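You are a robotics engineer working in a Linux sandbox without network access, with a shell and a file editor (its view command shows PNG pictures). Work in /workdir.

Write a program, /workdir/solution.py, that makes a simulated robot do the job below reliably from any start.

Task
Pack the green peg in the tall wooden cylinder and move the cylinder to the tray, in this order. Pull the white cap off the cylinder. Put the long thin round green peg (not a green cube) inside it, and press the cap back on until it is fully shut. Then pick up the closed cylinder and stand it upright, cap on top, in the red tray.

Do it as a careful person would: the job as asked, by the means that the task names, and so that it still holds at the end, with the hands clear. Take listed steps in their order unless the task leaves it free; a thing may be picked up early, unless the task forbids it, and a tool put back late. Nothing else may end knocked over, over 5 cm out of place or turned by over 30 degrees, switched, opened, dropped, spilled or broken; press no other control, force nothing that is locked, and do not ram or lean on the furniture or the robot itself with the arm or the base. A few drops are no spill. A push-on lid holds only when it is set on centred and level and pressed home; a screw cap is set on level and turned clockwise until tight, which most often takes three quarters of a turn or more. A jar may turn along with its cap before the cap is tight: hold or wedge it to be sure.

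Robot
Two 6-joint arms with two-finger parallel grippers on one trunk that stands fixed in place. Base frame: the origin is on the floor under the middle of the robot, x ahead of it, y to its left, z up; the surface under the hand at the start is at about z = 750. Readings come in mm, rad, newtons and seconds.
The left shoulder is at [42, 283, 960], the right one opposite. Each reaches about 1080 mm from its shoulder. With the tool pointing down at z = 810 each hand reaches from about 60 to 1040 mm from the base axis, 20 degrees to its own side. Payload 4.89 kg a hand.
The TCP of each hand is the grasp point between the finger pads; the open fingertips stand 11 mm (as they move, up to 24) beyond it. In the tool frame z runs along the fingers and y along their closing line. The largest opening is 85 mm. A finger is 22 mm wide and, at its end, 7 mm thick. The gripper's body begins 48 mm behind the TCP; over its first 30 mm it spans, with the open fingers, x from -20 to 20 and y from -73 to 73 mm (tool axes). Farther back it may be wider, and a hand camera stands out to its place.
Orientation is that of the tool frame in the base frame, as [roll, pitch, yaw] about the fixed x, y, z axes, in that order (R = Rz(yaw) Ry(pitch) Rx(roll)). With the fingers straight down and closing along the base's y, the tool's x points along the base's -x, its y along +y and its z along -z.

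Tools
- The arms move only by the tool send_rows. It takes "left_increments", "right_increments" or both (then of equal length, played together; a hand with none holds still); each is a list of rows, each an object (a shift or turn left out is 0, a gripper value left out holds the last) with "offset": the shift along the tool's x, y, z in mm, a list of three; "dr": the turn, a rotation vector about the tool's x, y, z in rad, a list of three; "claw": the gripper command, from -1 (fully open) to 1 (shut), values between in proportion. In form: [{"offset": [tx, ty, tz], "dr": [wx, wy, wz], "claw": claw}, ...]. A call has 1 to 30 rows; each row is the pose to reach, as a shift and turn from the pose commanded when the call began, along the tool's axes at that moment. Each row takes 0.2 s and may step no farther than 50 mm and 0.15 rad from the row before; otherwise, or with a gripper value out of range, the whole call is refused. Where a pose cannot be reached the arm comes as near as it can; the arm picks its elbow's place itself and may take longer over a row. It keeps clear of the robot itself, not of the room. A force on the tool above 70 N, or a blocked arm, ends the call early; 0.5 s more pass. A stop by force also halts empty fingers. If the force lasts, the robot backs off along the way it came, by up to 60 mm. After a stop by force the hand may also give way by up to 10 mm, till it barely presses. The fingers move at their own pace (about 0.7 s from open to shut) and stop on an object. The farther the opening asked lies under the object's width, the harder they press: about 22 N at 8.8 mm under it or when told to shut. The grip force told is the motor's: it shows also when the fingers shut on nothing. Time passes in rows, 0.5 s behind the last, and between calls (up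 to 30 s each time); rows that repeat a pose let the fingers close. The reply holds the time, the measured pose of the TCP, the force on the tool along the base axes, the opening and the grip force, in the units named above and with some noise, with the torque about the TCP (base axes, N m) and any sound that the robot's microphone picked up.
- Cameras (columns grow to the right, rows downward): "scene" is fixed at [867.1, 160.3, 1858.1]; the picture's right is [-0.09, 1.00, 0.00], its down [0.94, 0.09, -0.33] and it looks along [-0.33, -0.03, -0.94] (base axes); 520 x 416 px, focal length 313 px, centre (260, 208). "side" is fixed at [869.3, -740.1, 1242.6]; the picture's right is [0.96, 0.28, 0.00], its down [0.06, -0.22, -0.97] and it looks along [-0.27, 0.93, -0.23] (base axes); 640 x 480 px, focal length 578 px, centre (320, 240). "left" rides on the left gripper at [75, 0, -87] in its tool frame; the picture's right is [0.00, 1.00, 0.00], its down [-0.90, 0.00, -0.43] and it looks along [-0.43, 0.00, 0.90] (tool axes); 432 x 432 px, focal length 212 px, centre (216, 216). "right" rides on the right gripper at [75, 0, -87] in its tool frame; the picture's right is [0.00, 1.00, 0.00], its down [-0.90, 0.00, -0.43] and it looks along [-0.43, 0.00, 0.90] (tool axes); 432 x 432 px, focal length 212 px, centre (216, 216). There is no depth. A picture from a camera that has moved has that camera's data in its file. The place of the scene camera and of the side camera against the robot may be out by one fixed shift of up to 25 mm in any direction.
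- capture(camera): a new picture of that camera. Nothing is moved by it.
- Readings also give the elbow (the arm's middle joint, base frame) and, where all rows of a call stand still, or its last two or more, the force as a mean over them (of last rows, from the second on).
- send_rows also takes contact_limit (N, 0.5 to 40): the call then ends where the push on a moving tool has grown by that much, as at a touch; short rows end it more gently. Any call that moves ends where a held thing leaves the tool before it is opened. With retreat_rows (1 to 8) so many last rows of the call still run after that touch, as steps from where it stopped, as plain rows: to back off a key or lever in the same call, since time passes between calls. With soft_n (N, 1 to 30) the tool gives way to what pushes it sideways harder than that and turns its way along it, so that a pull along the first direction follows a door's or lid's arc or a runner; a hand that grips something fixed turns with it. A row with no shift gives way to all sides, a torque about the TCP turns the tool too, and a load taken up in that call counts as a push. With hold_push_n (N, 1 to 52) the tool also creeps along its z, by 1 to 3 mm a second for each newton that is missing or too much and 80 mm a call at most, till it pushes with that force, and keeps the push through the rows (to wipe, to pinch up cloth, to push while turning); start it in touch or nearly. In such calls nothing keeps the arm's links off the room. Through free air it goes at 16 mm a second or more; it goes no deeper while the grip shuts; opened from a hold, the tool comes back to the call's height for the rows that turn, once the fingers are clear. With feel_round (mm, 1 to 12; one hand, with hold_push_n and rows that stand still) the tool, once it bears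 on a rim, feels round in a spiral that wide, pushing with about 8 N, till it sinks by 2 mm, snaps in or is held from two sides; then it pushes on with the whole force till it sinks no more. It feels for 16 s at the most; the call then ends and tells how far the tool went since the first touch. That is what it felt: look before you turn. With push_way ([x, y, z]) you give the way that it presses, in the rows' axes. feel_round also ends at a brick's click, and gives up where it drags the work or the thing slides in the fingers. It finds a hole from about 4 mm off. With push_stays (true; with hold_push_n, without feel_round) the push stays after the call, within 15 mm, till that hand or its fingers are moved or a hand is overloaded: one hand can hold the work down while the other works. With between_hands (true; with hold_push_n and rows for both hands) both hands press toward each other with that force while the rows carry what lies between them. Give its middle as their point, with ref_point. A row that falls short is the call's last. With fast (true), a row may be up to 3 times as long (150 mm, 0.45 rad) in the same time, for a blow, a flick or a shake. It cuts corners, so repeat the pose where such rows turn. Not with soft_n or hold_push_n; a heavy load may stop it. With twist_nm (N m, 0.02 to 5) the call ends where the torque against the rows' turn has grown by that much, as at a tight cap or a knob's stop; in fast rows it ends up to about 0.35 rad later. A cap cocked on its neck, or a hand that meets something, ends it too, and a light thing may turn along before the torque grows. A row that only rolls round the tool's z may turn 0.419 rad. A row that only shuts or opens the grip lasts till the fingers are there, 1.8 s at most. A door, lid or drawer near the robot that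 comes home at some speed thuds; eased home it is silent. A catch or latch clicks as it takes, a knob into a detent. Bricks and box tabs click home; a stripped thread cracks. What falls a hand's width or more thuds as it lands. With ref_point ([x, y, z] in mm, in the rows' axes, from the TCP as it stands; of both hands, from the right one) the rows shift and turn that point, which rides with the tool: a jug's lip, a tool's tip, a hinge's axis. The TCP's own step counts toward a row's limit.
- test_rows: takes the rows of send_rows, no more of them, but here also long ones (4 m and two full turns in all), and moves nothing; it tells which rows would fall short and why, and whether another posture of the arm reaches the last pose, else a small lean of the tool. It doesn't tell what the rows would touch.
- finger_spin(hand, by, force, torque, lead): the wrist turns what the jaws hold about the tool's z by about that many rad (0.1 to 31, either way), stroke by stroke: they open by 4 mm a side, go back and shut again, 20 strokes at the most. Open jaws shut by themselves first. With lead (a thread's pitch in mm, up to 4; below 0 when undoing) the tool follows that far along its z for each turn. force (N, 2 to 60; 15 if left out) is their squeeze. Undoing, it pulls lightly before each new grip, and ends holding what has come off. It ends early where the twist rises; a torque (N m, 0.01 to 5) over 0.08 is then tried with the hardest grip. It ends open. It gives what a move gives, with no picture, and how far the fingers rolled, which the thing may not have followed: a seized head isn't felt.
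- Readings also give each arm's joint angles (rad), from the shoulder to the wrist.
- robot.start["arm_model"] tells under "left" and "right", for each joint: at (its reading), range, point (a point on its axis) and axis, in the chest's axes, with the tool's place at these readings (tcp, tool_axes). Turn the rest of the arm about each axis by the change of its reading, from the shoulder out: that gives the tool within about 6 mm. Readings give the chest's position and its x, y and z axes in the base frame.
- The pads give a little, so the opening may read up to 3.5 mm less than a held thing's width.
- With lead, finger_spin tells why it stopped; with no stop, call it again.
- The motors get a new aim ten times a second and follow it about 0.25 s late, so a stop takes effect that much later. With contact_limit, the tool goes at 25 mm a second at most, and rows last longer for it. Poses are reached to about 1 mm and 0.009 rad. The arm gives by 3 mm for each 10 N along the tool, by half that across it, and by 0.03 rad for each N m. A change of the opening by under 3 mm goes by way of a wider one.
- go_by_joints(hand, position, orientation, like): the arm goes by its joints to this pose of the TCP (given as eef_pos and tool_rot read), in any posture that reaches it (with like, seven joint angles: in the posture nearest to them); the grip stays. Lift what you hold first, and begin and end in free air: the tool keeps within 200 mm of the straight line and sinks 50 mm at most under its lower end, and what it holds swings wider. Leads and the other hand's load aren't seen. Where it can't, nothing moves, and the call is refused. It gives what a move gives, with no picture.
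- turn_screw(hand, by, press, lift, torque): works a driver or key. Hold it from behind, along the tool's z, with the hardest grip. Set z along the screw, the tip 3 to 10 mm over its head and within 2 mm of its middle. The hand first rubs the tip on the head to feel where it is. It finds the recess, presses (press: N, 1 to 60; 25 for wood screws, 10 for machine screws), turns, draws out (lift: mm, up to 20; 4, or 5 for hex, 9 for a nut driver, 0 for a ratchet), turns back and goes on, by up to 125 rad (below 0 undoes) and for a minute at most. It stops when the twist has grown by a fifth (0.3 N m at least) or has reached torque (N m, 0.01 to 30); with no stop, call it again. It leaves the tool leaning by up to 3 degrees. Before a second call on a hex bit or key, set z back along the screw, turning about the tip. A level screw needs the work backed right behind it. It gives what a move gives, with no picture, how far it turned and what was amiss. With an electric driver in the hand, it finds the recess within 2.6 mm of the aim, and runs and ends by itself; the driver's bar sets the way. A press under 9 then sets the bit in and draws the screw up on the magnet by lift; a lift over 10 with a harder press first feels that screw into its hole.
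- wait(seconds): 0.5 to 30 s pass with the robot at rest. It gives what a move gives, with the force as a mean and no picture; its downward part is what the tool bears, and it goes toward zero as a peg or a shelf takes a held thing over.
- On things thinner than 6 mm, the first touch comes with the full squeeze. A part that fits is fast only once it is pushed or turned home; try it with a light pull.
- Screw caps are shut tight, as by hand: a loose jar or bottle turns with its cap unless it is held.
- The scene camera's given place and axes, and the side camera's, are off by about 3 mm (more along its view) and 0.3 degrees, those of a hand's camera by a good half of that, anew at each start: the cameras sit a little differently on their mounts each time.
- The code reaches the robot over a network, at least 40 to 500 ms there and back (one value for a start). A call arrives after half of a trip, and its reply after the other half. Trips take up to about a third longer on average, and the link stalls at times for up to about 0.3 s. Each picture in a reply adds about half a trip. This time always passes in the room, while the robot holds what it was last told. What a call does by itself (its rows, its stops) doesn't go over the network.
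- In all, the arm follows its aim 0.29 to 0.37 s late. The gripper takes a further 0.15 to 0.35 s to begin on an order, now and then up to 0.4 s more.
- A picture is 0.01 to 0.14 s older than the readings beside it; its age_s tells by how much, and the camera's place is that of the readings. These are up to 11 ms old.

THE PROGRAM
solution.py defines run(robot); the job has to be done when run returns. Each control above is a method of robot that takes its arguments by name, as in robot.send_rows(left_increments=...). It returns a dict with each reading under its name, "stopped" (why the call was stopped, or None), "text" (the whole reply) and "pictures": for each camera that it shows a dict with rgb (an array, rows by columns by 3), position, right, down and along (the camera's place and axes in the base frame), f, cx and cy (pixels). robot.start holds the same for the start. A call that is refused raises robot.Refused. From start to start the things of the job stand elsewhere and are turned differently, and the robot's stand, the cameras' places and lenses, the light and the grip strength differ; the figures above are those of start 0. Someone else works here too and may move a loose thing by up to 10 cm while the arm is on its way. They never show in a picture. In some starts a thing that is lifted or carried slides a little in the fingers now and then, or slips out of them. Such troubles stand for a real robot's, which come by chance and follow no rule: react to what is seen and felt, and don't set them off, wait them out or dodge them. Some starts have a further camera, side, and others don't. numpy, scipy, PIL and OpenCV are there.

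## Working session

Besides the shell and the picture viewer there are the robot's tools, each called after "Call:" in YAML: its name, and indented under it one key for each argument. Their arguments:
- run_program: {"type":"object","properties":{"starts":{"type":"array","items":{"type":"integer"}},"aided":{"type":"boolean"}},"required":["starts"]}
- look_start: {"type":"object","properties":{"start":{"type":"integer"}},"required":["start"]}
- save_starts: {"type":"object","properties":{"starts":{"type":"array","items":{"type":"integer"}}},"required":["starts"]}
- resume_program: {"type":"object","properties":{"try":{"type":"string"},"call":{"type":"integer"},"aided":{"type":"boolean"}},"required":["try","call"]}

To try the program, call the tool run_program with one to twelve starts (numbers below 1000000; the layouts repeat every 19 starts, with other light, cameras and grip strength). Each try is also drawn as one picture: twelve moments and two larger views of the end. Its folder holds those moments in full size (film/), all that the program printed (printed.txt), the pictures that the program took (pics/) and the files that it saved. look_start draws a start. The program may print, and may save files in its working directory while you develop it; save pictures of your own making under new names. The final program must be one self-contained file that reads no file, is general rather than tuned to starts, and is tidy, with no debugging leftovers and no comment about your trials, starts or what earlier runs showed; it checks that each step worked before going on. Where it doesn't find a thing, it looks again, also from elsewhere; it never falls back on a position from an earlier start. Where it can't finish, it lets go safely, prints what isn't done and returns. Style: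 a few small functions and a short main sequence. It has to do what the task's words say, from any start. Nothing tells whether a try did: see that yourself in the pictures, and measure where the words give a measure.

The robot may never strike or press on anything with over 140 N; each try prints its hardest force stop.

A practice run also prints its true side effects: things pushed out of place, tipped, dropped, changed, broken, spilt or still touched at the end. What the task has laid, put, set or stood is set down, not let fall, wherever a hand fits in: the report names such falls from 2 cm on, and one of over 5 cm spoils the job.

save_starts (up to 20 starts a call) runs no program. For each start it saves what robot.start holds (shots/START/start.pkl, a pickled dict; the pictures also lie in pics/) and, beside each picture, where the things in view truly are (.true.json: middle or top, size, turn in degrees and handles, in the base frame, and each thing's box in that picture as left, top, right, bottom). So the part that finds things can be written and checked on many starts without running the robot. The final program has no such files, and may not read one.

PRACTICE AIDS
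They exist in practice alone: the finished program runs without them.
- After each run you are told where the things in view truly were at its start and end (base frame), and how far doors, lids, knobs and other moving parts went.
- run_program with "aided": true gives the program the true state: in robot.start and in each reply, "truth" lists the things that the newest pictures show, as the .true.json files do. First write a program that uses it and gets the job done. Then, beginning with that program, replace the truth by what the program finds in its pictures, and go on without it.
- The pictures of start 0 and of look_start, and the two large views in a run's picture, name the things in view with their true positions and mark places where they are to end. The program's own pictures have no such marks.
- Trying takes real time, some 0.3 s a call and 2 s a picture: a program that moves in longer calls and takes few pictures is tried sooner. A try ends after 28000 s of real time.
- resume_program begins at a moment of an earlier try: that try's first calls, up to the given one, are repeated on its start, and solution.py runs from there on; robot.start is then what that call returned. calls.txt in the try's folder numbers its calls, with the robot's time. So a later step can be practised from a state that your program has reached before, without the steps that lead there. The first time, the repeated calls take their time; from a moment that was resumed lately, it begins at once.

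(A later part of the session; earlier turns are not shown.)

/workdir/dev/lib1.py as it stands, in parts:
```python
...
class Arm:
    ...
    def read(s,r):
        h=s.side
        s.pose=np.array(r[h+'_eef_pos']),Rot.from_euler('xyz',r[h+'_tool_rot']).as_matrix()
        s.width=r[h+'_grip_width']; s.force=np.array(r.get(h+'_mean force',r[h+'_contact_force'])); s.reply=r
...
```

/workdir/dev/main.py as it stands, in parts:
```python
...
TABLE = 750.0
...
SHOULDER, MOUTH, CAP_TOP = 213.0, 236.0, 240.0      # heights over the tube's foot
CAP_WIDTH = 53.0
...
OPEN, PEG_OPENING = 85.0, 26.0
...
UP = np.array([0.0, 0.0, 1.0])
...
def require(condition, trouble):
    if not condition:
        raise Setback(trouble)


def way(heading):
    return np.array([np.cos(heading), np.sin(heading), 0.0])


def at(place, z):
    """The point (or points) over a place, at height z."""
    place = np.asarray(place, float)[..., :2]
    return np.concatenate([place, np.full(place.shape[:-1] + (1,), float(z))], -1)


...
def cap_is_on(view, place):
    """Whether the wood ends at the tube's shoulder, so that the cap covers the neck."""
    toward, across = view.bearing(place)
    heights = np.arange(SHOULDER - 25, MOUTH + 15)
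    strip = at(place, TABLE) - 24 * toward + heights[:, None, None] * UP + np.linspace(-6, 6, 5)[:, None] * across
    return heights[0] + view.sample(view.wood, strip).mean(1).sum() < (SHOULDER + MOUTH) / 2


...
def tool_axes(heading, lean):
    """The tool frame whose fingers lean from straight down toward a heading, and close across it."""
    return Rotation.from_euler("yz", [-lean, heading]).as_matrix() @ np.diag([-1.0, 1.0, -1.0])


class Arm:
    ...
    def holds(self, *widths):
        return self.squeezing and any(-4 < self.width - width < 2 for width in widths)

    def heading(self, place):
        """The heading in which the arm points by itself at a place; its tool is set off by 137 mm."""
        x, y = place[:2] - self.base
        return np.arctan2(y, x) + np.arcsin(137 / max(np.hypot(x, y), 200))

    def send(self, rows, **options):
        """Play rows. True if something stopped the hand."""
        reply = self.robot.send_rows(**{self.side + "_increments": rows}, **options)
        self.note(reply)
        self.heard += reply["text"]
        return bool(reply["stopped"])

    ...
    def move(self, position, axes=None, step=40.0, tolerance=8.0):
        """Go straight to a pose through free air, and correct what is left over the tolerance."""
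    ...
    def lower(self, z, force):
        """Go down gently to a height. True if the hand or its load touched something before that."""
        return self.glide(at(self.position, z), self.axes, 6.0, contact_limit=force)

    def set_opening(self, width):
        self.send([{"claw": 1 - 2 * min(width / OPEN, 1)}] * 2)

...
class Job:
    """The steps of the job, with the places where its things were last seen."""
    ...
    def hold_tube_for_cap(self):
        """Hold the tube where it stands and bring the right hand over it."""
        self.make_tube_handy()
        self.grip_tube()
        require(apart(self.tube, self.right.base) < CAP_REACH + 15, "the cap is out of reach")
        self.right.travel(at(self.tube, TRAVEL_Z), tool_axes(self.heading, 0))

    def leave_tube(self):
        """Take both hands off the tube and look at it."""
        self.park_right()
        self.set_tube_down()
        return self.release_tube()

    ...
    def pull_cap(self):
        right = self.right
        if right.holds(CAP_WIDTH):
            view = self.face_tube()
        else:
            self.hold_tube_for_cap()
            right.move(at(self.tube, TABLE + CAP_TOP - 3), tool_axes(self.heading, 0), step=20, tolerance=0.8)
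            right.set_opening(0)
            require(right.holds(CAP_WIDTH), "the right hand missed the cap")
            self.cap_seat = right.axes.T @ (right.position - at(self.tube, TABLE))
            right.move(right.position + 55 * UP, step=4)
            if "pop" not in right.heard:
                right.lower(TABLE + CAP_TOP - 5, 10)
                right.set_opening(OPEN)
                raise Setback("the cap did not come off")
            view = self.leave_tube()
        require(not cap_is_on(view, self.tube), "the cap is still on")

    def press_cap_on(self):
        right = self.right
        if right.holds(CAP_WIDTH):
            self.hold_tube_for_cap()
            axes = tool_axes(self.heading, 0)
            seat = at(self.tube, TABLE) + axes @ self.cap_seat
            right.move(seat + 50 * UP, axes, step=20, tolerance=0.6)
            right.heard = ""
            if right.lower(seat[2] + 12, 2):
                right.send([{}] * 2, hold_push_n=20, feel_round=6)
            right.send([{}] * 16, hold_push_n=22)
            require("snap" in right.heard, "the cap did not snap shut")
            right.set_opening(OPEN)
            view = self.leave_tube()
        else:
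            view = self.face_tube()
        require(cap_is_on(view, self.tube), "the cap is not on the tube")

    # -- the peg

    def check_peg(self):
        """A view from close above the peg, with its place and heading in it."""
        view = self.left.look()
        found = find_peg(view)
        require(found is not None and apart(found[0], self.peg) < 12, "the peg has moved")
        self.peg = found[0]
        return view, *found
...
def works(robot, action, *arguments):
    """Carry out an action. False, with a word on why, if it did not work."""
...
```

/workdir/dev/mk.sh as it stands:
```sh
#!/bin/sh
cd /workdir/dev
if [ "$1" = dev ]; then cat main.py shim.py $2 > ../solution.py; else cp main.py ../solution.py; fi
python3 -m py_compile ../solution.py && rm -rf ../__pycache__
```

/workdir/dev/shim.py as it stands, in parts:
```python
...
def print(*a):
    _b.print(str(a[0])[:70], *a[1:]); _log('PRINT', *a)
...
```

Call:
run_program:
  starts: [64,65,66,67,68,69,70,72,73,74,75,90]
  aided: true

```text
start 64: the program ran to its end; ended at 252 s after 148 calls; force stops 0; side effects: none; picture: runs/014_start64/film.png
truly, at the start (base frame, mm): wooden cylinder middle [1010.0, 132.0, 868.0], turned -171.0 degrees; thin peg middle [574.0, 21.0, 758.0], turned -87.0 degrees; tray red top [660.0, 130.0, 754.0], turned 90.0 degrees
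truly, at the end (base frame, mm): wooden cylinder middle [661.0, 131.0, 872.0], turned -173.0 degrees; thin peg middle [659.0, 129.0, 797.0], turned -82.0 degrees; tray red top [660.0, 130.0, 754.0], turned 90.0 degrees; white cylinder cap middle [661.0, 131.0, 981.0], turned -174.0 degrees; hazelnut drink bottle middle [464.0, 143.0, 779.0], turned -129.0 degrees; bottle cap middle [523.0, 94.0, 778.0], turned -129.0 degrees; cube middle [489.0, 242.0, 762.0], turned 148.0 degrees; cube middle [397.0, 107.0, 762.0], turned 130.0 degrees; cube middle [567.0, 106.0, 762.0], turned 96.0 degrees; cube middle [472.0, 293.0, 762.0], turned 147.0 degrees; cube middle [394.0, 272.0, 762.0], turned 132.0 degrees; cube middle [494.0, 30.0, 762.0], turned 141.0 degrees; cube middle [640.0, 303.0, 787.0], turned 148.0 degrees; cube middle [347.0, 66.0, 762.0], turned 145.0 degrees; cube middle [603.0, 320.0, 762.0], turned 132.0 degrees; sorting tray middle [660.0, 130.0, 764.0], turned 90.0 degrees
Done: the closed tube stands in the tray with the peg inside.

start 65: the program ran to its end; ended at 238 s after 147 calls; force stops 0; side effects: none; picture: runs/014_start65/film.png
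truly, at the start (base frame, mm): wooden cylinder middle [915.0, 72.0, 868.0], turned 161.0 degrees; thin peg middle [624.0, -29.0, 758.0], turned -87.0 degrees; tray red top [710.0, 80.0, 754.0], turned 90.0 degrees; cube middle [476.0, -125.0, 762.0], turned 123.0 degrees; cube middle [417.0, -106.0, 762.0], turned 117.0 degrees
truly, at the end (base frame, mm): wooden cylinder middle [708.0, 80.0, 872.0], turned 163.0 degrees; thin peg middle [709.0, 81.0, 797.0], turned -26.0 degrees; tray red top [709.0, 80.0, 754.0], turned 90.0 degrees; white cylinder cap middle [708.0, 80.0, 981.0], turned 167.0 degrees; hazelnut drink bottle middle [514.0, 93.0, 779.0], turned -129.0 degrees; bottle cap middle [573.0, 44.0, 778.0], turned -129.0 degrees; cube middle [539.0, 192.0, 762.0], turned 148.0 degrees; cube middle [522.0, 243.0, 762.0], turned 147.0 degrees; cube middle [447.0, 57.0, 762.0], turned 130.0 degrees; cube middle [617.0, 56.0, 762.0], turned 96.0 degrees; cube middle [444.0, 222.0, 762.0], turned 132.0 degrees; cube middle [544.0, -20.0, 762.0], turned 141.0 degrees; cube middle [690.0, 253.0, 787.0], turned 148.0 degrees; cube middle [397.0, 16.0, 762.0], turned 145.0 degrees; cube middle [653.0, 270.0, 762.0], turned 132.0 degrees; sorting tray middle [709.0, 80.0, 764.0], turned 90.0 degrees
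Done: the closed tube stands in the tray with the peg inside.

start 66: the program ran to its end; ended at 296 s after 146 calls; force stops 0; side effects: none; picture: runs/014_start66/film.png
truly, at the start (base frame, mm): wooden cylinder middle [968.0, 128.0, 868.0], turned 172.0 degrees; thin peg middle [574.0, -78.0, 758.0], turned -87.0 degrees; tray red top [660.0, 30.0, 754.0], turned 90.0 degrees
truly, at the end (base frame, mm): wooden cylinder middle [662.0, 33.0, 872.0], turned 158.0 degrees; thin peg middle [661.0, 33.0, 797.0], turned -77.0 degrees; tray red top [660.0, 30.0, 754.0], turned 90.0 degrees; white cylinder cap middle [662.0, 33.0, 981.0], turned 157.0 degrees; hazelnut drink bottle middle [464.0, 43.0, 779.0], turned -129.0 degrees; cube middle [489.0, 142.0, 762.0], turned 148.0 degrees; bottle cap middle [523.0, -6.0, 778.0], turned -129.0 degrees; cube middle [472.0, 193.0, 762.0], turned 147.0 degrees; cube middle [567.0, 6.0, 762.0], turned 96.0 degrees; cube middle [394.0, 172.0, 762.0], turned 132.0 degrees; cube middle [640.0, 203.0, 787.0], turned 148.0 degrees; cube middle [397.0, 7.0, 762.0], turned 130.0 degrees; cube middle [603.0, 221.0, 762.0], turned 132.0 degrees; cube middle [494.0, -70.0, 762.0], turned 141.0 degrees; cube middle [641.0, 201.0, 762.0], turned 103.0 degrees; sorting tray middle [660.0, 30.0, 764.0], turned 90.0 degrees
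Done: the closed tube stands in the tray with the peg inside.

start 67: the program ran to its end; ended at 218 s after 142 calls; force stops 0; side effects: none; picture: runs/014_start67/film.png
truly, at the start (base frame, mm): wooden cylinder middle [907.0, 101.0, 868.0], turned 88.0 degrees; thin peg middle [524.0, -29.0, 758.0], turned -87.0 degrees; tray red top [610.0, 80.0, 754.0], turned 90.0 degrees; cube middle [590.0, 253.0, 787.0], turned 148.0 degrees; glue bottle middle [570.0, 361.0, 774.0], turned -88.0 degrees; cube middle [553.0, 270.0, 762.0], turned 132.0 degrees
truly, at the end (base frame, mm): wooden cylinder middle [606.0, 83.0, 872.0], turned 81.0 degrees; thin peg middle [599.0, 88.0, 797.0], turned -63.0 degrees; tray red top [610.0, 80.0, 754.0], turned 90.0 degrees; white cylinder cap middle [606.0, 83.0, 981.0], turned 81.0 degrees; hazelnut drink bottle middle [414.0, 93.0, 779.0], turned -129.0 degrees; bottle cap middle [473.0, 44.0, 778.0], turned -129.0 degrees; cube middle [439.0, 192.0, 762.0], turned 148.0 degrees; cube middle [422.0, 243.0, 762.0], turned 147.0 degrees; cube middle [517.0, 56.0, 762.0], turned 96.0 degrees; cube middle [344.0, 222.0, 762.0], turned 132.0 degrees; cube middle [347.0, 57.0, 762.0], turned 130.0 degrees; cube middle [590.0, 253.0, 787.0], turned 148.0 degrees; cube middle [444.0, -20.0, 762.0], turned 141.0 degrees; cube middle [553.0, 270.0, 762.0], turned 132.0 degrees; cube middle [297.0, 16.0, 762.0], turned 145.0 degrees; cube middle [591.0, 251.0, 762.0], turned 103.0 degrees
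Done: the closed tube stands in the tray with the peg inside.

start 68: the program ran to its end; ended at 273 s after 143 calls; force stops 0; side effects: none; picture: runs/014_start68/film.png
truly, at the start (base frame, mm): wooden cylinder middle [933.0, 39.0, 868.0], turned -143.0 degrees; thin peg middle [574.0, -29.0, 758.0], turned -87.0 degrees; tray red top [685.0, 43.0, 754.0], turned 95.0 degrees
truly, at the end (base frame, mm): wooden cylinder middle [690.0, 41.0, 872.0], turned -149.0 degrees; thin peg middle [702.0, 45.0, 797.0], turned -85.0 degrees; tray red top [685.0, 42.0, 754.0], turned 95.0 degrees; white cylinder cap middle [690.0, 41.0, 981.0], turned -149.0 degrees; hazelnut drink bottle middle [464.0, 93.0, 779.0], turned -129.0 degrees; bottle cap middle [523.0, 44.0, 778.0], turned -129.0 degrees; cube middle [567.0, 56.0, 762.0], turned 96.0 degrees; cube middle [489.0, 192.0, 762.0], turned 148.0 degrees; cube middle [397.0, 57.0, 762.0], turned 130.0 degrees; cube middle [494.0, -20.0, 762.0], turned 141.0 degrees; cube middle [472.0, 243.0, 762.0], turned 147.0 degrees; cube middle [640.0, 253.0, 787.0], turned 148.0 degrees; cube middle [394.0, 222.0, 762.0], turned 132.0 degrees; cube middle [603.0, 270.0, 762.0], turned 132.0 degrees; cube middle [347.0, 16.0, 762.0], turned 145.0 degrees; cube middle [641.0, 251.0, 762.0], turned 103.0 degrees
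Done: the closed tube stands in the tray with the peg inside.

start 69: the program ran to its end; ended at 246 s after 150 calls; force stops 0; side effects: none; picture: runs/014_start69/film.png
truly, at the start (base frame, mm): wooden cylinder middle [893.0, 161.0, 868.0], turned 126.0 degrees; thin peg middle [574.0, 22.0, 758.0], turned -87.0 degrees; tray red top [692.0, 96.0, 754.0], turned 90.0 degrees
truly, at the end (base frame, mm): wooden cylinder middle [692.0, 99.0, 872.0], turned 113.0 degrees; thin peg middle [685.0, 93.0, 797.0], turned -69.0 degrees; tray red top [692.0, 96.0, 754.0], turned 90.0 degrees; white cylinder cap middle [692.0, 99.0, 981.0], turned 109.0 degrees; hazelnut drink bottle middle [464.0, 143.0, 779.0], turned -129.0 degrees; bottle cap middle [523.0, 94.0, 778.0], turned -129.0 degrees; cube middle [567.0, 106.0, 762.0], turned 96.0 degrees; cube middle [494.0, 30.0, 762.0], turned 141.0 degrees; cube middle [397.0, 107.0, 762.0], turned 130.0 degrees; cube middle [472.0, 293.0, 762.0], turned 147.0 degrees; cube middle [639.0, 303.0, 787.0], turned 148.0 degrees; cube middle [347.0, 66.0, 762.0], turned 145.0 degrees; cube middle [603.0, -20.0, 762.0], turned 107.0 degrees; cube middle [603.0, 321.0, 762.0], turned 132.0 degrees; sorting tray middle [692.0, 96.0, 764.0], turned 90.0 degrees; cube middle [640.0, 301.0, 762.0], turned 103.0 degrees
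Done: the closed tube stands in the tray with the peg inside.

start 70: the program ran to its end; ended at 217 s after 142 calls; force stops 0; side effects: none; picture: runs/014_start70/film.png
truly, at the start (base frame, mm): wooden cylinder middle [999.0, 64.0, 868.0], turned -65.0 degrees; thin peg middle [574.0, -79.0, 758.0], turned -87.0 degrees; tray red top [660.0, 30.0, 754.0], turned 90.0 degrees
truly, at the end (base frame, mm): wooden cylinder middle [663.0, 32.0, 872.0], turned -73.0 degrees; thin peg middle [665.0, 33.0, 797.0], turned -40.0 degrees; tray red top [660.0, 30.0, 754.0], turned 90.0 degrees; white cylinder cap middle [663.0, 32.0, 981.0], turned -73.0 degrees; hazelnut drink bottle middle [464.0, 43.0, 779.0], turned -129.0 degrees; cube middle [489.0, 142.0, 762.0], turned 148.0 degrees; bottle cap middle [523.0, -6.0, 778.0], turned -129.0 degrees; cube middle [472.0, 193.0, 762.0], turned 147.0 degrees; cube middle [567.0, 6.0, 762.0], turned 96.0 degrees; cube middle [394.0, 172.0, 762.0], turned 132.0 degrees; cube middle [640.0, 203.0, 787.0], turned 148.0 degrees; cube middle [397.0, 7.0, 762.0], turned 130.0 degrees; cube middle [603.0, 220.0, 762.0], turned 132.0 degrees; cube middle [494.0, -70.0, 762.0], turned 141.0 degrees; cube middle [641.0, 201.0, 762.0], turned 103.0 degrees; sorting tray middle [660.0, 30.0, 764.0], turned 90.0 degrees
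Done: the closed tube stands in the tray with the peg inside.

start 72: the program ran to its end; ended at 294 s after 142 calls; force stops 0; side effects: none; picture: runs/014_start72/film.png
truly, at the start (base frame, mm): wooden cylinder middle [959.0, 27.0, 868.0], turned -164.0 degrees; thin peg middle [574.0, -79.0, 758.0], turned -87.0 degrees; tray red top [660.0, 30.0, 754.0], turned 90.0 degrees
truly, at the end (base frame, mm): wooden cylinder middle [660.0, 31.0, 872.0], turned -176.0 degrees; thin peg middle [659.0, 32.0, 797.0], turned -81.0 degrees; tray red top [660.0, 30.0, 754.0], turned 90.0 degrees; white cylinder cap middle [660.0, 31.0, 981.0], turned -177.0 degrees; hazelnut drink bottle middle [464.0, 43.0, 779.0], turned -129.0 degrees; cube middle [489.0, 142.0, 762.0], turned 148.0 degrees; bottle cap middle [523.0, -6.0, 778.0], turned -129.0 degrees; cube middle [472.0, 193.0, 762.0], turned 147.0 degrees; cube middle [394.0, 172.0, 762.0], turned 132.0 degrees; cube middle [567.0, 6.0, 762.0], turned 96.0 degrees; cube middle [397.0, 7.0, 762.0], turned 130.0 degrees; cube middle [640.0, 203.0, 787.0], turned 148.0 degrees; cube middle [603.0, 220.0, 762.0], turned 132.0 degrees; cube middle [494.0, -70.0, 762.0], turned 141.0 degrees; cube middle [641.0, 201.0, 762.0], turned 103.0 degrees; cube middle [347.0, -34.0, 762.0], turned 145.0 degrees
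Done: the closed tube stands in the tray with the peg inside.

start 73: the program ran to its end; ended at 227 s after 144 calls; force stops 0; side effects: none; picture: runs/014_start73/film.png
truly, at the start (base frame, mm): wooden cylinder middle [946.0, 99.0, 868.0], turned 56.0 degrees; thin peg middle [574.0, -79.0, 758.0], turned -87.0 degrees; tray red top [660.0, 30.0, 754.0], turned 90.0 degrees
truly, at the end (base frame, mm): wooden cylinder middle [660.0, 31.0, 872.0], turned 45.0 degrees; thin peg middle [661.0, 29.0, 797.0], turned -95.0 degrees; tray red top [660.0, 30.0, 754.0], turned 90.0 degrees; white cylinder cap middle [660.0, 31.0, 981.0], turned 45.0 degrees; hazelnut drink bottle middle [464.0, 43.0, 779.0], turned -129.0 degrees; cube middle [489.0, 142.0, 762.0], turned 148.0 degrees; bottle cap middle [523.0, -6.0, 778.0], turned -129.0 degrees; cube middle [472.0, 193.0, 762.0], turned 147.0 degrees; cube middle [394.0, 172.0, 762.0], turned 132.0 degrees; cube middle [567.0, 6.0, 762.0], turned 96.0 degrees; cube middle [397.0, 7.0, 762.0], turned 130.0 degrees; cube middle [640.0, 203.0, 787.0], turned 148.0 degrees; cube middle [603.0, 220.0, 762.0], turned 132.0 degrees; cube middle [494.0, -70.0, 762.0], turned 141.0 degrees; cube middle [641.0, 201.0, 762.0], turned 103.0 degrees; cube middle [347.0, -34.0, 762.0], turned 145.0 degrees
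Done: the closed tube stands in the tray with the peg inside.

start 74: the program ran to its end; ended at 225 s after 142 calls; force stops 0; side effects: none; picture: runs/014_start74/film.png
truly, at the start (base frame, mm): wooden cylinder middle [860.0, 75.0, 868.0], turned 178.0 degrees; thin peg middle [524.0, -29.0, 758.0], turned -87.0 degrees; tray red top [610.0, 80.0, 754.0], turned 90.0 degrees; cube middle [590.0, 253.0, 787.0], turned 148.0 degrees
truly, at the end (base frame, mm): wooden cylinder middle [610.0, 81.0, 872.0], turned 173.0 degrees; thin peg middle [609.0, 81.0, 797.0], turned -81.0 degrees; tray red top [610.0, 80.0, 754.0], turned 90.0 degrees; white cylinder cap middle [610.0, 81.0, 981.0], turned 161.0 degrees; hazelnut drink bottle middle [414.0, 93.0, 779.0], turned -129.0 degrees; bottle cap middle [473.0, 44.0, 778.0], turned -129.0 degrees; cube middle [439.0, 192.0, 762.0], turned 148.0 degrees; cube middle [422.0, 243.0, 762.0], turned 147.0 degrees; cube middle [517.0, 56.0, 762.0], turned 96.0 degrees; cube middle [344.0, 222.0, 762.0], turned 132.0 degrees; cube middle [347.0, 57.0, 762.0], turned 130.0 degrees; cube middle [590.0, 253.0, 787.0], turned 148.0 degrees; cube middle [444.0, -20.0, 762.0], turned 141.0 degrees; cube middle [553.0, 270.0, 762.0], turned 132.0 degrees; cube middle [297.0, 16.0, 762.0], turned 145.0 degrees; cube middle [591.0, 251.0, 762.0], turned 103.0 degrees
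Done: the closed tube stands in the tray with the peg inside.

start 75: the program ran to its end; ended at 353 s after 175 calls; force stops 0; side effects: wooden cylinder is still touched; picture: runs/014_start75/film.png
truly, at the start (base frame, mm): wooden cylinder middle [966.0, 185.0, 868.0], turned -11.0 degrees; thin peg middle [574.0, 22.0, 758.0], turned -87.0 degrees; tray red top [660.0, 130.0, 754.0], turned 90.0 degrees
truly, at the end (base frame, mm): wooden cylinder middle [814.0, -165.0, 903.0], turned -30.0 degrees; thin peg middle [801.0, -165.0, 829.0], turned -104.0 degrees; tray red top [660.0, 130.0, 754.0], turned 90.0 degrees; cube middle [829.0, -57.0, 762.0], turned 152.0 degrees; cube middle [765.0, -40.0, 762.0], turned 154.0 degrees; cube middle [662.0, -87.0, 762.0], turned 139.0 degrees; plain wooden block middle [838.0, 2.0, 767.0], turned 119.0 degrees; cube middle [955.0, -67.0, 797.0], turned 136.0 degrees; plain wooden block middle [955.0, -73.0, 767.0], turned 117.0 degrees; cube middle [1004.0, -187.0, 762.0], turned 154.0 degrees; cube middle [949.0, 19.0, 787.0], turned 124.0 degrees; cube middle [950.0, 20.0, 762.0], turned 120.0 degrees; cube middle [770.0, 74.0, 762.0], turned 97.0 degrees; cube middle [603.0, -20.0, 762.0], turned 107.0 degrees; cube middle [984.0, 21.0, 762.0], turned 90.0 degrees; cube middle [1033.0, -31.0, 762.0], turned 117.0 degrees
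Setback: the cap did not snap shut.
Setback: the cap did not snap shut.
Setback: the cap did not snap shut.
Setback: the tube does not come to stand.
Setback: the tube does not come to stand.
Not done: press the cap on; stand the tube in the tray.

start 90: the program ran to its end; ended at 270 s after 146 calls; force stops 0; side effects: none; picture: runs/014_start90/film.png
truly, at the start (base frame, mm): wooden cylinder middle [700.0, -53.0, 868.0], turned -74.0 degrees; thin peg middle [574.0, -29.0, 758.0], turned -87.0 degrees; tray red top [660.0, 80.0, 754.0], turned 90.0 degrees; white cylinder cap middle [700.0, -53.0, 977.0], turned -74.0 degrees; hazelnut drink bottle middle [464.0, 93.0, 779.0], turned -129.0 degrees; cube middle [489.0, 192.0, 762.0], turned 148.0 degrees; bottle cap middle [523.0, 44.0, 778.0], turned -129.0 degrees; cube middle [394.0, 222.0, 762.0], turned 132.0 degrees; cube middle [472.0, 243.0, 762.0], turned 147.0 degrees
truly, at the end (base frame, mm): wooden cylinder middle [660.0, 78.0, 872.0], turned -69.0 degrees; thin peg middle [666.0, 74.0, 797.0], turned -87.0 degrees; tray red top [660.0, 80.0, 754.0], turned 90.0 degrees; white cylinder cap middle [660.0, 78.0, 981.0], turned -70.0 degrees; hazelnut drink bottle middle [464.0, 93.0, 779.0], turned -129.0 degrees; bottle cap middle [523.0, 44.0, 778.0], turned -129.0 degrees; cube middle [489.0, 192.0, 762.0], turned 148.0 degrees; cube middle [472.0, 243.0, 762.0], turned 147.0 degrees; cube middle [567.0, 56.0, 762.0], turned 96.0 degrees; cube middle [397.0, 57.0, 762.0], turned 130.0 degrees; cube middle [394.0, 222.0, 762.0], turned 132.0 degrees; cube middle [640.0, 253.0, 787.0], turned 148.0 degrees; cube middle [494.0, -20.0, 762.0], turned 141.0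 degrees; cube middle [603.0, 270.0, 762.0], turned 132.0 degrees; cube middle [347.0, 16.0, 762.0], turned 145.0 degrees; cube middle [641.0, 251.0, 762.0], turned 103.0 degrees
Done: the closed tube stands in the tray with the peg inside.
```

```bash
cd /workdir/dev; python3 ev.py 014 | grep -v "first touch\|peg-tcp" | cut -c1-170; grep -v "= measure\|CAP left\|T thin" ../runs/014_start75/log.txt | sed 's/achieves.//; s/hold_tube_for_cap.//' | awk '/pull_cap\/(move|set_op)/{p=1} /leave_tube/{if(p==1)p=0} /press_cap_on\/grip_tube\/set_opening.*w 5/{p=2} p' | cut -c1-200 | head -60
```

```text
start64 tube-tray [  1.   1. 118.] peg [ -1.  -2. -75.] cap [  1.   1. 109.] t 252.0
start65 tube-tray [ -1.   0. 118.] peg [  1.   1. -75.] cap [  0.   0. 109.] t 238.4
     #53 park_right/travel/move SLIDE white  rel 7 tilt 0
     #100 hold_tube_for_cap/travel/move SLIDE white  rel 15 tilt 0
     #134 stand_in_tray/carry_tube/move SLIDE wooden rel -23 tilt 0
start66 tube-tray [  2.   3. 118.] peg [ -2.   0. -75.] cap [  0.   0. 109.] t 295.6
     #23 carry_tube/approach_tube/move SLIDE wooden rel -6 tilt 1
     #134 carry_tube/approach_tube/move SLIDE wooden rel -6 tilt 1
start67 tube-tray [ -4.   3. 118.] peg [ -7.   5. -75.] cap [  0.   0. 109.] t 218.1
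start68 tube-tray [  5.  -2. 118.] peg [ 13.   5. -75.] cap [  0.   0. 109.] t 272.3
     #23 carry_tube/approach_tube/move SLIDE wooden rel -6 tilt 0
     #131 stand_in_tray/carry_tube/move SLIDE wooden rel -30 tilt 1
start69 tube-tray [  0.   3. 118.] peg [ -7.  -6. -75.] cap [  0.   0. 109.] t 246.3
start70 tube-tray [  3.   1. 118.] peg [  2.   2. -75.] cap [  0.   0. 109.] t 217.1
     #22 make_tube_handy/carry_tube/move SLIDE wooden rel -29 tilt 2
     #53 park_right/travel/move SLIDE white  rel 9 tilt 0
     #65 pick_peg/grip_peg/move SLIDE white  rel 25 tilt 0
start72 tube-tray [ -1.   1. 118.] peg [ -1.   2. -75.] cap [  0.   0. 109.] t 294.2
     #98 hold_tube_for_cap/travel/move SLIDE white  rel 5 tilt 1
start73 tube-tray [  1.   0. 118.] peg [  1.  -1. -75.] cap [ -1.   1. 109.] t 227.1
start74 tube-tray [  0.   1. 118.] peg [  0.   0. -75.] cap [  0.  -1. 109.] t 225.4
     #101 achieves/press_cap_on SLIDE white  rel 23 tilt 0
start75 tube-tray [ 154. -295.  149.] peg [-13.   0. -74.] cap [-299. -260. -140.] t 352.8
     #54 park_right/travel/move SLIDE white  rel 6 tilt 0
     #86 face_tube/approach_tube/move SLIDE white  rel 13 tilt 0
     #100 hold_tube_for_cap/travel/move SLIDE white  rel 23 tilt 0
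        Setback: the cap did not snap shut.
        Setback: the cap did not snap shut.
        Setback: the cap did not snap shut.
     #166 travel/rise/move SLIDE wooden rel 82 tilt 1
     #167 park_right/travel/move SLIDE wooden rel 85 tilt 15
     #168 recover/set_tube_down/lower SLIDE wooden rel 85 tilt 15
        Setback: the tube does not come to stand.
        Setback: the tube does not come to stand.
        Not done: press the cap on; stand the tube in the tray.
start90 tube-tray [  0.  -2. 118.] peg [  6.  -4. -75.] cap [  0.   0. 109.] t 270.2
     #135 carry_tube/approach_tube/move SLIDE wooden rel -5 tilt 1
 49   94.1 r pull_cap/move 8 [ 801.4 -163.2  986.2] F [ 0.2 -0.  -0.4] w 85.1 0.0
 50   95.8 r pull_cap/move 3 [ 801.1 -160.9  986.5] F [ 0.  -0.1  0.3] w 85.1 0.1
 51   98.8 r pull_cap/set_opening 2 [ 801.2 -160.8  986.7] F [ 0.1 -0.1  0. ] w 52.4 42.9
 52  103.1 r pull_cap/move 16 [ 800.6 -161.3 1042.1] F [ 0.  -0.  -0.1] w 52.4 42.7 heard: pop
        T white cylinder cap [ 799. -160. 1032.] 0 -31.0
 98  191.2 l press_cap_on/grip_tube/set_opening 2 [ 798.7 -158.5  898.5] F [-0.1 -0.3  0.1] w 50.8 42.2
        T wooden cylinder [ 800. -159.  868.] 1 -31.0
100  195.4 r press_cap_on/travel/move 12 [ 800.2 -161.2 1090.7] F [0.1 0.1 0.5] w 51.7 39.1
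        T white cylinder cap [ 798. -160. 1104.] 0 -30.0
101  197.6 r press_cap_on/move 5 [ 800.6 -160.  1035.3] F [ 0.4  0.2 -0.5] w 51.7 38.9
        T white cylinder cap [ 799. -159. 1049.] 0 -30.0
102  199.3 r press_cap_on/move 3 [ 800.9 -159.9 1037.2] F [0.  0.  0.2] w 51.7 38.9
        T white cylinder cap [ 799. -159. 1051.] 0 -30.0
103  201.0 r press_cap_on/move 3 [ 800.9 -159.9 1037.2] F [-0.  -0.1  0.1] w 51.7 39.1
104  204.0 r press_cap_on/lower 9 [ 800.9 -160.   998.4] F [ 0.  -0.   0.1] w 51.7 39.2
        T white cylinder cap [ 799. -159. 1012.] 0 -30.0
105  208.3 r press_cap_on 16 [ 801.8 -159.7  980. ] F [-2.2 -0.3 16.3] w 51.7 39.3
        T white cylinder cap [ 800. -159.  994.] 1 -30.0
PRINT Setback: the cap did not snap shut.
106  210.4 r recover/park_right/travel/rise/move 5 [ 802.1 -157.7 1079. ] F [-0.2 -0.1  0.6] w 51.7 38.4
        T white cylinder cap [ 800. -157. 1093.] 0 -30.0
107  213.9 r recover/park_right/travel/move 12 [ 518.4 -417.  1087.6] F [-1.  -0.2 -0.3] w 51.7 39.3
        T wooden cylinder [ 799. -159.  868.] 0 -31.0
        T white cylinder cap [ 516. -417. 1101.] 0 0.0
108  215.3 l recover/set_tube_down/lower 11 [ 798.4 -158.6  898.3] F [-0.8 -0.2  0. ] w 50.4 42.1 stopped in row 2 (left hand): the force on the tool changed by as much as was asked; the commanded pos
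109  217.5 l recover/release_tube/set_opening 2 [ 798.4 -158.6  898.4] F [-0.1 -0.1  0.1] w 85.2 0.1
110  220.0 l recover/release_tube/move 7 [ 702.9 -104.8  898.7] F [-0.4  0.1 -0.2] w 85.2 0.1
112  223.4 l press_cap_on/grip_tube/face_tube/sight_tube/look_at/travel/rise/move 8 [ 639.9  -66.2 1090.6] F [-0.3  0.3  0.1] w 85.2 0.0
113  225.3 l press_cap_on/grip_tube/face_tube/sight_tube/look_at/travel/move 4 [ 628.4  -61.1 1089.1] F [ 0.3  0.1 -0.6] w 85.2 0.2
        = find_tube [ 796. -162.]
115  228.6 l press_cap_on/grip_tube/face_tube/approach_tube/move 7 [ 697.9 -104.1  907.6] F [ 0.4 -0.1  0.1] w 85.2 0.1
117  230.8 l press_cap_on/grip_tube/set_opening 2 [ 697.9 -104.1  907.6] F [-0.1  0.1 -0.1] w 85.2 0.0
118  232.9 l press_cap_on/grip_tube/approach_tube/move 5 [ 733.4 -120.7  898.3] F [ 0.4 -0.3 -0.2] w 85.2 0.2
120  235.5 l press_cap_on/grip_tube/approach_tube/move 4 [ 756.2 -134.2  898.9] F [ 0.6 -0.1 -0. ] w 85.2 0.1
122  238.1 l press_cap_on/grip_tube/approach_tube/move 4 [ 777.6 -146.   897.6] F [ 0.4 -0.1 -0.2] w 85.2 0.1
124  240.8 l press_cap_on/grip_tube/approach_tube/move 4 [ 800.  -158.   897.5] F [ 0.5  0.1 -0.2] w 85.2 0.0
126  243.2 l press_cap_on/grip_tube/approach_tube/move 3 [ 799.1 -158.   898.8] F [-0.2 -0.2  0.3] w 85.2 0.1
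127  244.8 l press_cap_on/grip_tube/approach_tube/move 3 [ 798.2 -157.7  897.6] F [ 0.3 -0.   0.1] w 85.2 0.1
128  247.6 l press_cap_on/grip_tube/set_opening 2 [ 798.3 -157.   898. ] F [-0.3 -0.4  0.3] w 50.9 42.8
        T wooden cylinder [ 800. -158.  868.] 1 -31.0
130  251.8 r press_cap_on/travel/move 12 [ 803.  -159.2 1089.4] F [-0.1  0.4  0.6] w 51.7 39.1
        T wooden cylinder [ 800. -158.  868.] 0 -31.0
        T white cylinder cap [ 801. -158. 1103.] 0 -30.0
131  254.1 r press_cap_on/move 5 [ 800.1 -159.9 1037.6] F [-0.1  0.1 -0.1] w 51.7 39.0
        T white cylinder cap [ 798. -159. 1051.] 0 -30.0
132  255.8 r press_cap_on/move 3 [ 800.5 -158.5 1036.9] F [ 0.1  0.1 -0.4] w 51.7 38.5
        T white cylinder cap [ 799. -157. 1050.] 0 -30.0
133  257.6 r press_cap_on/move 3 [ 802.  -158.9 1036.5] F [ 0.1 -0.1 -0. ] w 51.7 39.3
134  260.6 r press_cap_on/lower 9 [ 801.1 -159.4  999.1] F [-0.1  0.3 -0.1] w 51.7 38.4
        T white cylinder cap [ 799. -158. 1013.] 0 -30.0
135  264.9 r press_cap_on 16 [ 802.2 -159.4  981.3] F [-2.  -0.5 16.3] w 51.7 39.2
        T wooden cylinder [ 800. -158.  868.] 1 -31.0
        T white cylinder cap [ 800. -158.  995.] 1 -30.0
PRINT Setback: the cap did not snap shut.
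136  267.0 r recover/park_right/travel/rise/move 5 [ 801.9 -158.2 1078. ] F [-0.8 -0.1  0.5] w 51.7 39.0
        T wooden cylinder [ 800. -158.  868.] 0 -31.0
        T white cylinder cap [ 800. -157. 1092.] 0 -30.0
137  270.5 r recover/park_right/travel/move 12 [ 519.4 -417.4 1087.8] F [-0.8 -0.5 -0.6] w 51.7 39.0
        T white cylinder cap [ 517. -417. 1101.] 0 0.0
138  271.9 l recover/set_tube_down/lower 11 [ 798.2 -157.4  897.9] F [ 0.7 -0.1  0.4] w 50.9 41.8 stopped in row 2 (left hand): the force on the tool changed by as much as was asked; the commanded pos
```

```bash
cd /workdir/dev; sed -n '/^16[0-9] /,$p' ../runs/014_start75/log.txt | grep -v "= measure\|CAP left\|T thin" | sed 's/achieves.//; s/hold_tube_for_cap.//' | cut -c1-140 | sed -n '4,26p'; echo; for s in 70 74 65 64; do grep -A4 "press_cap_on/lower\|press_cap_on 16\|press_cap_on 2 " ../runs/014_start$s/log.txt | grep -v "T thin\|park\|^--\|T wood" | sed 's/achieves.//'| cut -c1-130; echo; done
```

```text
162  312.6 r press_cap_on/move 3 [ 801.7 -159.9 1036.3] F [-0.2 -0.4  0.2] w 51.7 38.4
        T white cylinder cap [ 800. -159. 1050.] 0 -30.0
163  315.3 r press_cap_on/lower 9 [ 801.2 -159.6 1005.2] F [ 0.3 -0.9 -0.6] w 51.7 38.9 stopped in row 8 (right hand): the force on the tool
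        T white cylinder cap [ 799. -159. 1019.] 0 -30.0
164  321.0 r press_cap_on 2 [ 802.8 -159.5  979.4] F [-0.2 -0.4  6.6] w 51.7 39.0 the right tool went since the first touch: [1.1, -0.2, -6.
        T white cylinder cap [ 801. -159.  993.] 3 -30.0
165  325.3 r press_cap_on 16 [ 802.9 -159.   972.6] F [-2.9 -2.  18.1] w 51.7 40.9
        T white cylinder cap [ 801. -158.  986.] 2 -30.0
PRINT Setback: the cap did not snap shut.
166  328.1 r recover/park_right/travel/rise/move 5 [ 803.9 -158.3 1079.6] F [-0.5 -0.6 -5.6] w 51.7 38.9
        T wooden cylinder [ 802. -158.  950.] 1 -30.0
        T white cylinder cap [ 802. -157. 1093.] 3 -31.0
167  331.6 r recover/park_right/travel/move 12 [ 521.1 -422.1 1092.4] F [-0.7 -0.6 -0.4] w 51.7 38.9
        T wooden cylinder [ 815. -165.  953.] 15 -30.0
        T white cylinder cap [ 519. -422. 1106.] 0 0.0
168  335.2 l recover/set_tube_down/lower 11 [ 799.2 -156.9  847.7] F [-0.  -0.2 -1.2] w 50.4 42.0
        T wooden cylinder [ 814. -165.  903.] 15 -30.0
PRINT Setback: the tube does not come to stand.
169  336.8 l let_go/set_tube_down/lower 3 [ 799.2 -156.9  847.7] F [ 0.3 -0.1 -1.3] w 50.4 41.8
PRINT Setback: the tube does not come to stand.
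170  338.9 r let_go/lay_down/travel/move 5 [ 522.1 -422.  1089.2] F [ 0.1 -0.1 -0.1] w 51.7 39.0
        T white cylinder cap [ 520. -423. 1103.] 0 17.0
171  341.8 r let_go/lay_down/travel/move 9 [ 520.8 -422.1  840.1] F [ 0.6 -0.1 -0.5] w 51.7 38.4

100  147.3 r press_cap_on/lower 9 [ 779.2 -264.1  998.8] F [ 0.3  0.1 -0.2] w 51.6 37.2
        T white cylinder cap [ 777. -263. 1013.] 0 -87.0
101  151.1 r press_cap_on 16 [ 778.5 -264.5  962.4] F [-2.2 -0.4 12.6] w 51.6 37.1 heard: snap
        T white cylinder cap [ 776. -263.  977.] 0 -87.0
102  153.2 r press_cap_on/set_opening 2 [ 778.6 -264.6  961.5] F [-0.1  0.1  0.8] w 84.8 0.0

 99  145.6 r press_cap_on/lower 9 [ 810.8 -211.5 1006.9] F [ 0.4 -0.6  0.8] w 52.3 19.8 stopped in row 8 (right hand): the force o
        T white cylinder cap [ 811. -212.  999.] 1 148.0
100  154.8 r press_cap_on 2 [ 807.8 -209.5  983.2] F [0.2 0.4 7.5] w 52.3 19.4 the right tool went since the first touch: [-2.7, 1
        T white cylinder cap [ 808. -210.  977.] 1 148.0
101  158.6 r press_cap_on 16 [ 809.4 -210.   964.2] F [-0.8 -0.2 15.3] w 51.9 20.2
        T white cylinder cap [ 809. -210.  977.] 0 148.0
102  160.7 r press_cap_on/set_opening 2 [ 809.2 -210.   964.3] F [-0.2  0.   0.1] w 85.2 0.0

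104  163.2 r press_cap_on/lower 9 [ 815.1 -211.2  999.9] F [-0.1  0.1  0. ] w 51.9 26.2
        T white cylinder cap [ 816. -211. 1005.] 0 148.0
105  167.2 r press_cap_on 16 [ 815.9 -212.1  968.5] F [-0.8 -1.2 12.1] w 51.8 26.6 heard: snap
        T white cylinder cap [ 816. -212.  977.] 0 148.0
106  169.8 r press_cap_on/set_opening 2 [ 815.9 -212.4  968.3] F [-0.1 -0.1  0. ] w 84.8 0.1

105  159.9 r press_cap_on/lower 9 [ 799.8 -156.7 1008.5] F [-0.7  0.1 -0.6] w 52.9 40.1 stopped in row 7 (right hand): the force o
        T white cylinder cap [ 801. -157.  999.] 0 170.0
106  178.4 r press_cap_on 2 [ 799.6 -151.1  987.4] F [0.4 1.  7.4] w 52.9 40.5 the right tool went since the first touch: [0.1, 5.
        T white cylinder cap [ 801. -152.  978.] 0 170.0
107  182.3 r press_cap_on 16 [ 799.4 -151.9  986.3] F [ -2.  -10.1  20.9] w 52.9 40.8 heard: snap
        T white cylinder cap [ 800. -153.  977.] 1 170.0
108  184.8 r press_cap_on/set_opening 2 [ 800.1 -153.5  986.3] F [-0.5 -0.6  0.2] w 85.0 0.2
```

```bash
cd /workdir/dev; grep -H "since the first touch" ../runs/01[1-4]*/log.txt | sed 's/.*runs.//; s/.log.txt//; s/achieves.//; s/the right tool went since the first touch//' | cut -c1-190; ls -d ../runs/01[1-4]* | wc -l; grep -n "" ../runs/014_start64/calls.txt | sed -n '104,109p' | cut -c1-400
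```

```text
011_start45:104  207.3 r press_cap_on 2 [ 800.5 -166.1  987. ] F [ 0.  -0.3  7.4] w 52.7 38.4 : [0.4, 3.5, -22.6] heard: snap stopped in row 2 (right hand): it sank and bears again, or is he
011_start46:104  167.3 r press_cap_on 2 [744.4 -43.8 988.8] F [-0.3 -0.2  7.3] w 52.6 39.7 : [-5.1, -1.0, 0.0]
011_start47:105  179.0 r press_cap_on 2 [570.3 140.3 987.4] F [-1.   0.1  7.7] w 52.3 23.7 : [0.3, -2.2, -22.4] heard: snap stopped in row 2 (right hand): it sank and bears again, or is held
011_start48:103  158.8 r press_cap_on 2 [ 816.3 -212.7  980.2] F [-0.4 -0.2  7.3] w 52.2 35.8 : [0.9, 1.7, -22.7] heard: snap stopped in row 2 (right hand): it sank and bears again, or is he
011_start49:106  178.1 r press_cap_on 2 [ 817.5 -208.5  987.2] F [-0.6 -0.6  7. ] w 52.3 42.3 : [0.4, 2.0, -22.7] heard: snap stopped in row 2 (right hand): it sank and bears again, or is he
012_start52:169  287.7 r press_cap_on 2 [ 697.8 -213.3  986.5] F [-0.2  0.1  7.5] w 52.4 35.2 : [-1.2, -2.3, -22.6] heard: snap stopped in row 2 (right hand): it sank and bears again, or is 
012_start58:116  198.0 r press_cap_on 2 [ 816.8 -209.   987. ] F [-0.8 -0.1  7.7] w 53.3 25.4 : [-2.7, -1.6, -23.2] heard: snap stopped in row 2 (right hand): it sank and bears again, or is 
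012_start60:108  160.3 r press_cap_on 2 [ 811.8 -207.1  981.9] F [-0.3 -0.2  7.2] w 52.2 31.0 : [-1.8, -1.2, -22.6] heard: snap stopped in row 2 (right hand): it sank and bears again, or is 
012_start61:119  192.6 r press_cap_on 2 [ 810.8 -212.9  987.9] F [-0.2 -0.5  7. ] w 53.3 35.6 : [-2.4, 0.9, -22.1] heard: snap stopped in row 2 (right hand): it sank and bears again, or is h
013_start71:102  186.1 r press_cap_on 2 [703.9 -49.9 987.7] F [-0.2 -0.1  7.4] w 52.1 23.1 : [-1.0, -3.1, -22.7] heard: snap stopped in row 2 (right hand): it sank and bears again, or is hel
014_start64:106  178.4 r press_cap_on 2 [ 799.6 -151.1  987.4] F [0.4 1.  7.4] w 52.9 40.5 : [0.1, 5.8, 0.3]
014_start66:105  209.3 r press_cap_on 2 [ 781.3 -249.5  982.5] F [-0.1  0.3  7.5] w 52.3 39.0 : [-0.6, 2.8, -22.8] heard: snap stopped in row 2 (right hand): it sank and bears again, or is h
014_start67:102  151.5 r press_cap_on 2 [ 817.8 -209.5  986.9] F [-0.4 -0.6  6.9] w 52.4 34.9 : [1.9, 0.8, -22.5] heard: snap stopped in row 2 (right hand): it sank and bears again, or is he
014_start69:109  174.3 r press_cap_on 2 [ 803.8 -156.8  987.7] F [-0.5 -0.8  7.4] w 52.5 41.4 : [1.9, 1.0, -22.4] heard: snap stopped in row 2 (right hand): it sank and bears again, or is he
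014_start72:102  207.1 r press_cap_on 2 [ 792.  -232.7  981.5] F [-1.8  0.3  5.6] w 51.9 33.1 : [-1.5, -0.1, -0.9] heard: snap stopped in row 2 (right hand): it sank and bears again, or is h
014_start73:103  157.4 r press_cap_on 2 [ 785.7 -220.6  987.3] F [ 0.7 -0.4  6.3] w 53.1 31.0 : [1.1, -0.5, -22.1] heard: snap stopped in row 2 (right hand): it sank and bears again, or is h
014_start74:100  154.8 r press_cap_on 2 [ 807.8 -209.5  983.2] F [0.2 0.4 7.5] w 52.3 19.4 : [-2.7, 1.8, -23.5] heard: snap stopped in row 2 (right hand): it sank and bears again, or is held
014_start75:164  321.0 r press_cap_on 2 [ 802.8 -159.5  979.4] F [-0.2 -0.4  6.6] w 51.7 39.0 : [1.1, -0.2, -6.2] stopped in row 2 (right hand): it sank and bears again, or is held from two 
39
104:104 157.7 s send_rows
105:105 159.9 s send_rows
106:106 178.4 s send_rows
107:107 182.3 s send_rows
108:108 184.8 s send_rows
109:109 186.6 s send_rows
```

```bash
cd /workdir/dev; python3 - <<'E'
s=open('main.py').read()
def rep(a,b):
    global s
    assert s.count(a)==1,(s.count(a),a)
    s=s.replace(a,b)
a=s.index('    def press_cap_on');b=s.index('    # -- the peg')
s=s[:a]+'''    def set_cap_on(self):
        """Put the held cap on the tube's neck, feeling for that if need be, push it down and let go."""
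        right, axes = self.right, tool_axes(self.heading, 0)
        seat = at(self.tube, TABLE) + axes @ self.cap_seat
        over_neck = seat[2] + 12
        right.move(seat + 50 * UP, axes, step=20, tolerance=0.6)
        right.heard = ""
        right.lower(over_neck, 2)
        right.push(8)
        if right.position[2] < over_neck:
            right.push(22)
        if "snap" not in right.heard:
            right.push(20, feel_round=6)
        require(right.position[2] < over_neck, "the cap does not go on the neck")
        right.set_opening(OPEN)

    def push_cap_home(self):
        """Press on the middle of the cap with the shut fingertips."""
        self.right.move(at(self.tube, TABLE + CAP_TOP + 60), step=20)
        self.right.set_opening(0)
        self.right.lower(TABLE + CAP_TOP, 3)
        self.right.push(30)

    def press_cap_on(self):
        self.hold_tube_for_cap()
        if self.right.holds(CAP_WIDTH):
            self.set_cap_on()
        if "snap" not in self.right.heard:
            self.push_cap_home()
        require("snap" in self.right.heard, "the cap did not snap shut")
        require(cap_is_on(self.leave_tube(), self.tube), "the cap is not on the tube")

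'''+s[b:]
rep('''    def set_opening(self, width):''','''    def push(self, force, **options):
        """Creep along the fingers until they push with this force."""
        self.send([{}] * 15, hold_push_n=force, **options)

    def set_opening(self, width):''')
rep('''        self.hold_tube_for_cap()
        if self.right.holds(CAP_WIDTH):
            self.set_cap_on()''','''        self.hold_tube_for_cap()
        if self.right.holds(CAP_WIDTH):
            self.set_cap_on()''')
open('main.py','w').write(s)
E
cat > x3.py <<'E'

# ---- experiment: go on from the moment when the right hand is over the held tube
def _run(robot):
    job = Job(robot)
    job.heading = job.left.heading(job.left.position)
    job.tube = job.taken_from = (job.left.position + 2 * way(job.heading))[:2]
    job.cap_seat = job.right.axes.T @ np.array([_DX, _DY, 236.7])
    job.hold_tube_for_cap = lambda: None
    print(works(robot, job.press_cap_on))
_DX, _DY = 0.5, -0.5
E
./mk.sh dev x3.py
```

```text
(no output)
```

Call:
resume_program:
  try: "014_start75"
  call: 100
  aided: true

```text
start 75: the program ran to its end; ended at 258 s after 19 calls; force stops 0; side effects: none; picture: runs/015_start75/film.png
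truly, at the start (base frame, mm): wooden cylinder middle [966.0, 185.0, 868.0], turned -11.0 degrees; thin peg middle [574.0, 22.0, 758.0], turned -87.0 degrees; tray red top [660.0, 130.0, 754.0], turned 90.0 degrees
truly, at the end (base frame, mm): wooden cylinder middle [801.0, -160.0, 868.0], turned -31.0 degrees; thin peg middle [799.0, -156.0, 793.0], turned -108.0 degrees; tray red top [660.0, 130.0, 754.0], turned 90.0 degrees; white cylinder cap middle [801.0, -160.0, 977.0], turned -30.0 degrees; cube middle [662.0, -87.0, 762.0], turned 139.0 degrees; cube middle [765.0, -40.0, 762.0], turned 154.0 degrees; cube middle [603.0, -20.0, 762.0], turned 107.0 degrees; cube middle [829.0, -57.0, 762.0], turned 152.0 degrees; plain wooden block middle [838.0, 2.0, 767.0], turned 119.0 degrees; cube middle [770.0, 74.0, 762.0], turned 97.0 degrees; cube middle [955.0, -67.0, 797.0], turned 136.0 degrees; sorting tray middle [660.0, 130.0, 764.0], turned 90.0 degrees; cube middle [494.0, 30.0, 762.0], turned 141.0 degrees; cube middle [567.0, 106.0, 762.0], turned 96.0 degrees; plain wooden block middle [955.0, -73.0, 767.0], turned 117.0 degrees; bottle cap middle [523.0, 94.0, 778.0], turned -129.0 degrees
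True
```

```bash
cd /workdir/dev; grep -v "= measure\|CAP left\|T thin" ../runs/015_start75/log.txt | sed 's/press_cap_on.//; s/the right tool went since the first touch//' | cut -c1-170 | head -34
```

```text
        T wooden cylinder [ 800. -159.  868.] 1 -31.0
        T tray red [660. 130. 754.] None 90.0
        T white cylinder cap [ 798. -160. 1104.] 0 -30.0
  1  197.6 r set_cap_on/move 5 [ 800.9 -159.1 1036. ] F [ 0.3  0.  -0.5] w 51.6 38.9
        T white cylinder cap [ 799. -158. 1050.] 0 -30.0
  2  199.3 r set_cap_on/move 3 [ 801.2 -158.3 1036.7] F [ 0.2 -0.2 -0.3] w 51.6 39.0
  3  201.0 r set_cap_on/move 3 [ 799.9 -159.  1036.5] F [-0.  -0.2 -0.5] w 51.6 38.6
  4  204.0 r set_cap_on/lower 9 [ 799.5 -159.3  998.7] F [ 0.1  0.1 -0.3] w 51.6 39.9
        T white cylinder cap [ 798. -158. 1012.] 0 -29.0
  5  208.1 r set_cap_on/push 15 [ 800.1 -159.7  985.9] F [-0.3 -0.   5.8] w 51.6 39.1
        T white cylinder cap [ 798. -158.  999.] 0 -29.0
  6  212.2 r set_cap_on/push 15 [ 800.6 -159.   980. ] F [-0.7 -1.1 19.2] w 51.6 39.3
        T white cylinder cap [ 798. -158.  994.] 2 -30.0
  7  229.5 r set_cap_on/push 15 [ 801.2 -158.8  973. ] F [ 1.  -0.9  9.8] w 51.6 39.8 : [0.4, 0.5, -7.1]
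        T wooden cylinder [ 799. -159.  868.] 0 -31.0
        T white cylinder cap [ 799. -157.  987.] 4 -30.0
  8  232.4 r set_cap_on/set_opening 2 [ 801.4 -158.7  972.7] F [0.1 0.1 0.1] w 85.3 0.1
        T white cylinder cap [ 799. -159.  978.] 0 -30.0
  9  234.7 r push_cap_home/move 6 [ 799.6 -159.6 1039.9] F [-0.2 -0.3  0.3] w 85.3 0.0
 10  236.5 r push_cap_home/move 3 [ 800.  -160.1 1050.3] F [-0.2  0.1  0.1] w 85.3 0.1
 11  239.0 r push_cap_home/set_opening 2 [ 800.1 -160.  1050.2] F [ 0.1 -0.1  0.1] w 0.0 34.9
 12  241.9 r push_cap_home/lower 13 [ 801.1 -159.5 1015.5] F [0.3 0.1 0.9] w 0.0 34.4 stopped in row 9 (right hand): the force on the tool changed by as much as was asked
        T white cylinder cap [ 799. -159.  978.] 1 -30.0
 13  246.0 r push_cap_home/push 15 [ 801.  -159.7 1013.7] F [-0.4  0.7 26.3] w 0.0 32.4 heard: snap
        T white cylinder cap [ 800. -159.  977.] 0 -30.0
 14  247.9 r leave_tube/park_right/travel/rise/move 4 [ 802.2 -159.3 1072.2] F [-0.6 -0.3  0.4] w 0.0 34.8
 15  251.4 r leave_tube/park_right/travel/move 12 [ 519.8 -419.6 1089.8] F [-0.7 -0.2 -0.1] w 0.0 34.1
 16  252.8 l leave_tube/set_tube_down/lower 11 [ 799.  -158.2  898.3] F [ 0.6 -0.9  1.1] w 50.4 41.4 stopped in row 2 (left hand): the force on the tool changed by as muc
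 17  254.9 l leave_tube/release_tube/set_opening 2 [ 799.  -158.2  898.3] F [-0.1  0.1 -0.1] w 85.2 0.1
        T wooden cylinder [ 801. -160.  868.] 0 -31.0
 18  257.4 l leave_tube/release_tube/move 7 [ 702.5 -102.7  897.6] F [-0.9  0.2  0.2] w 85.2 0.1
        = cap_is_on True
PRINT True
```

```bash
cd /workdir/dev; python3 - <<'E'
s=open('main.py').read()
a='''        self.right.lower(TABLE + CAP_TOP, 3)
'''
assert s.count(a)==1
s=s.replace(a,'''        require(self.right.lower(TABLE + CAP_TOP + 15, 3), "the cap is not on the tube")
''')
open('main.py','w').write(s)
E
./mk.sh dev
```

```text
(no output)
```

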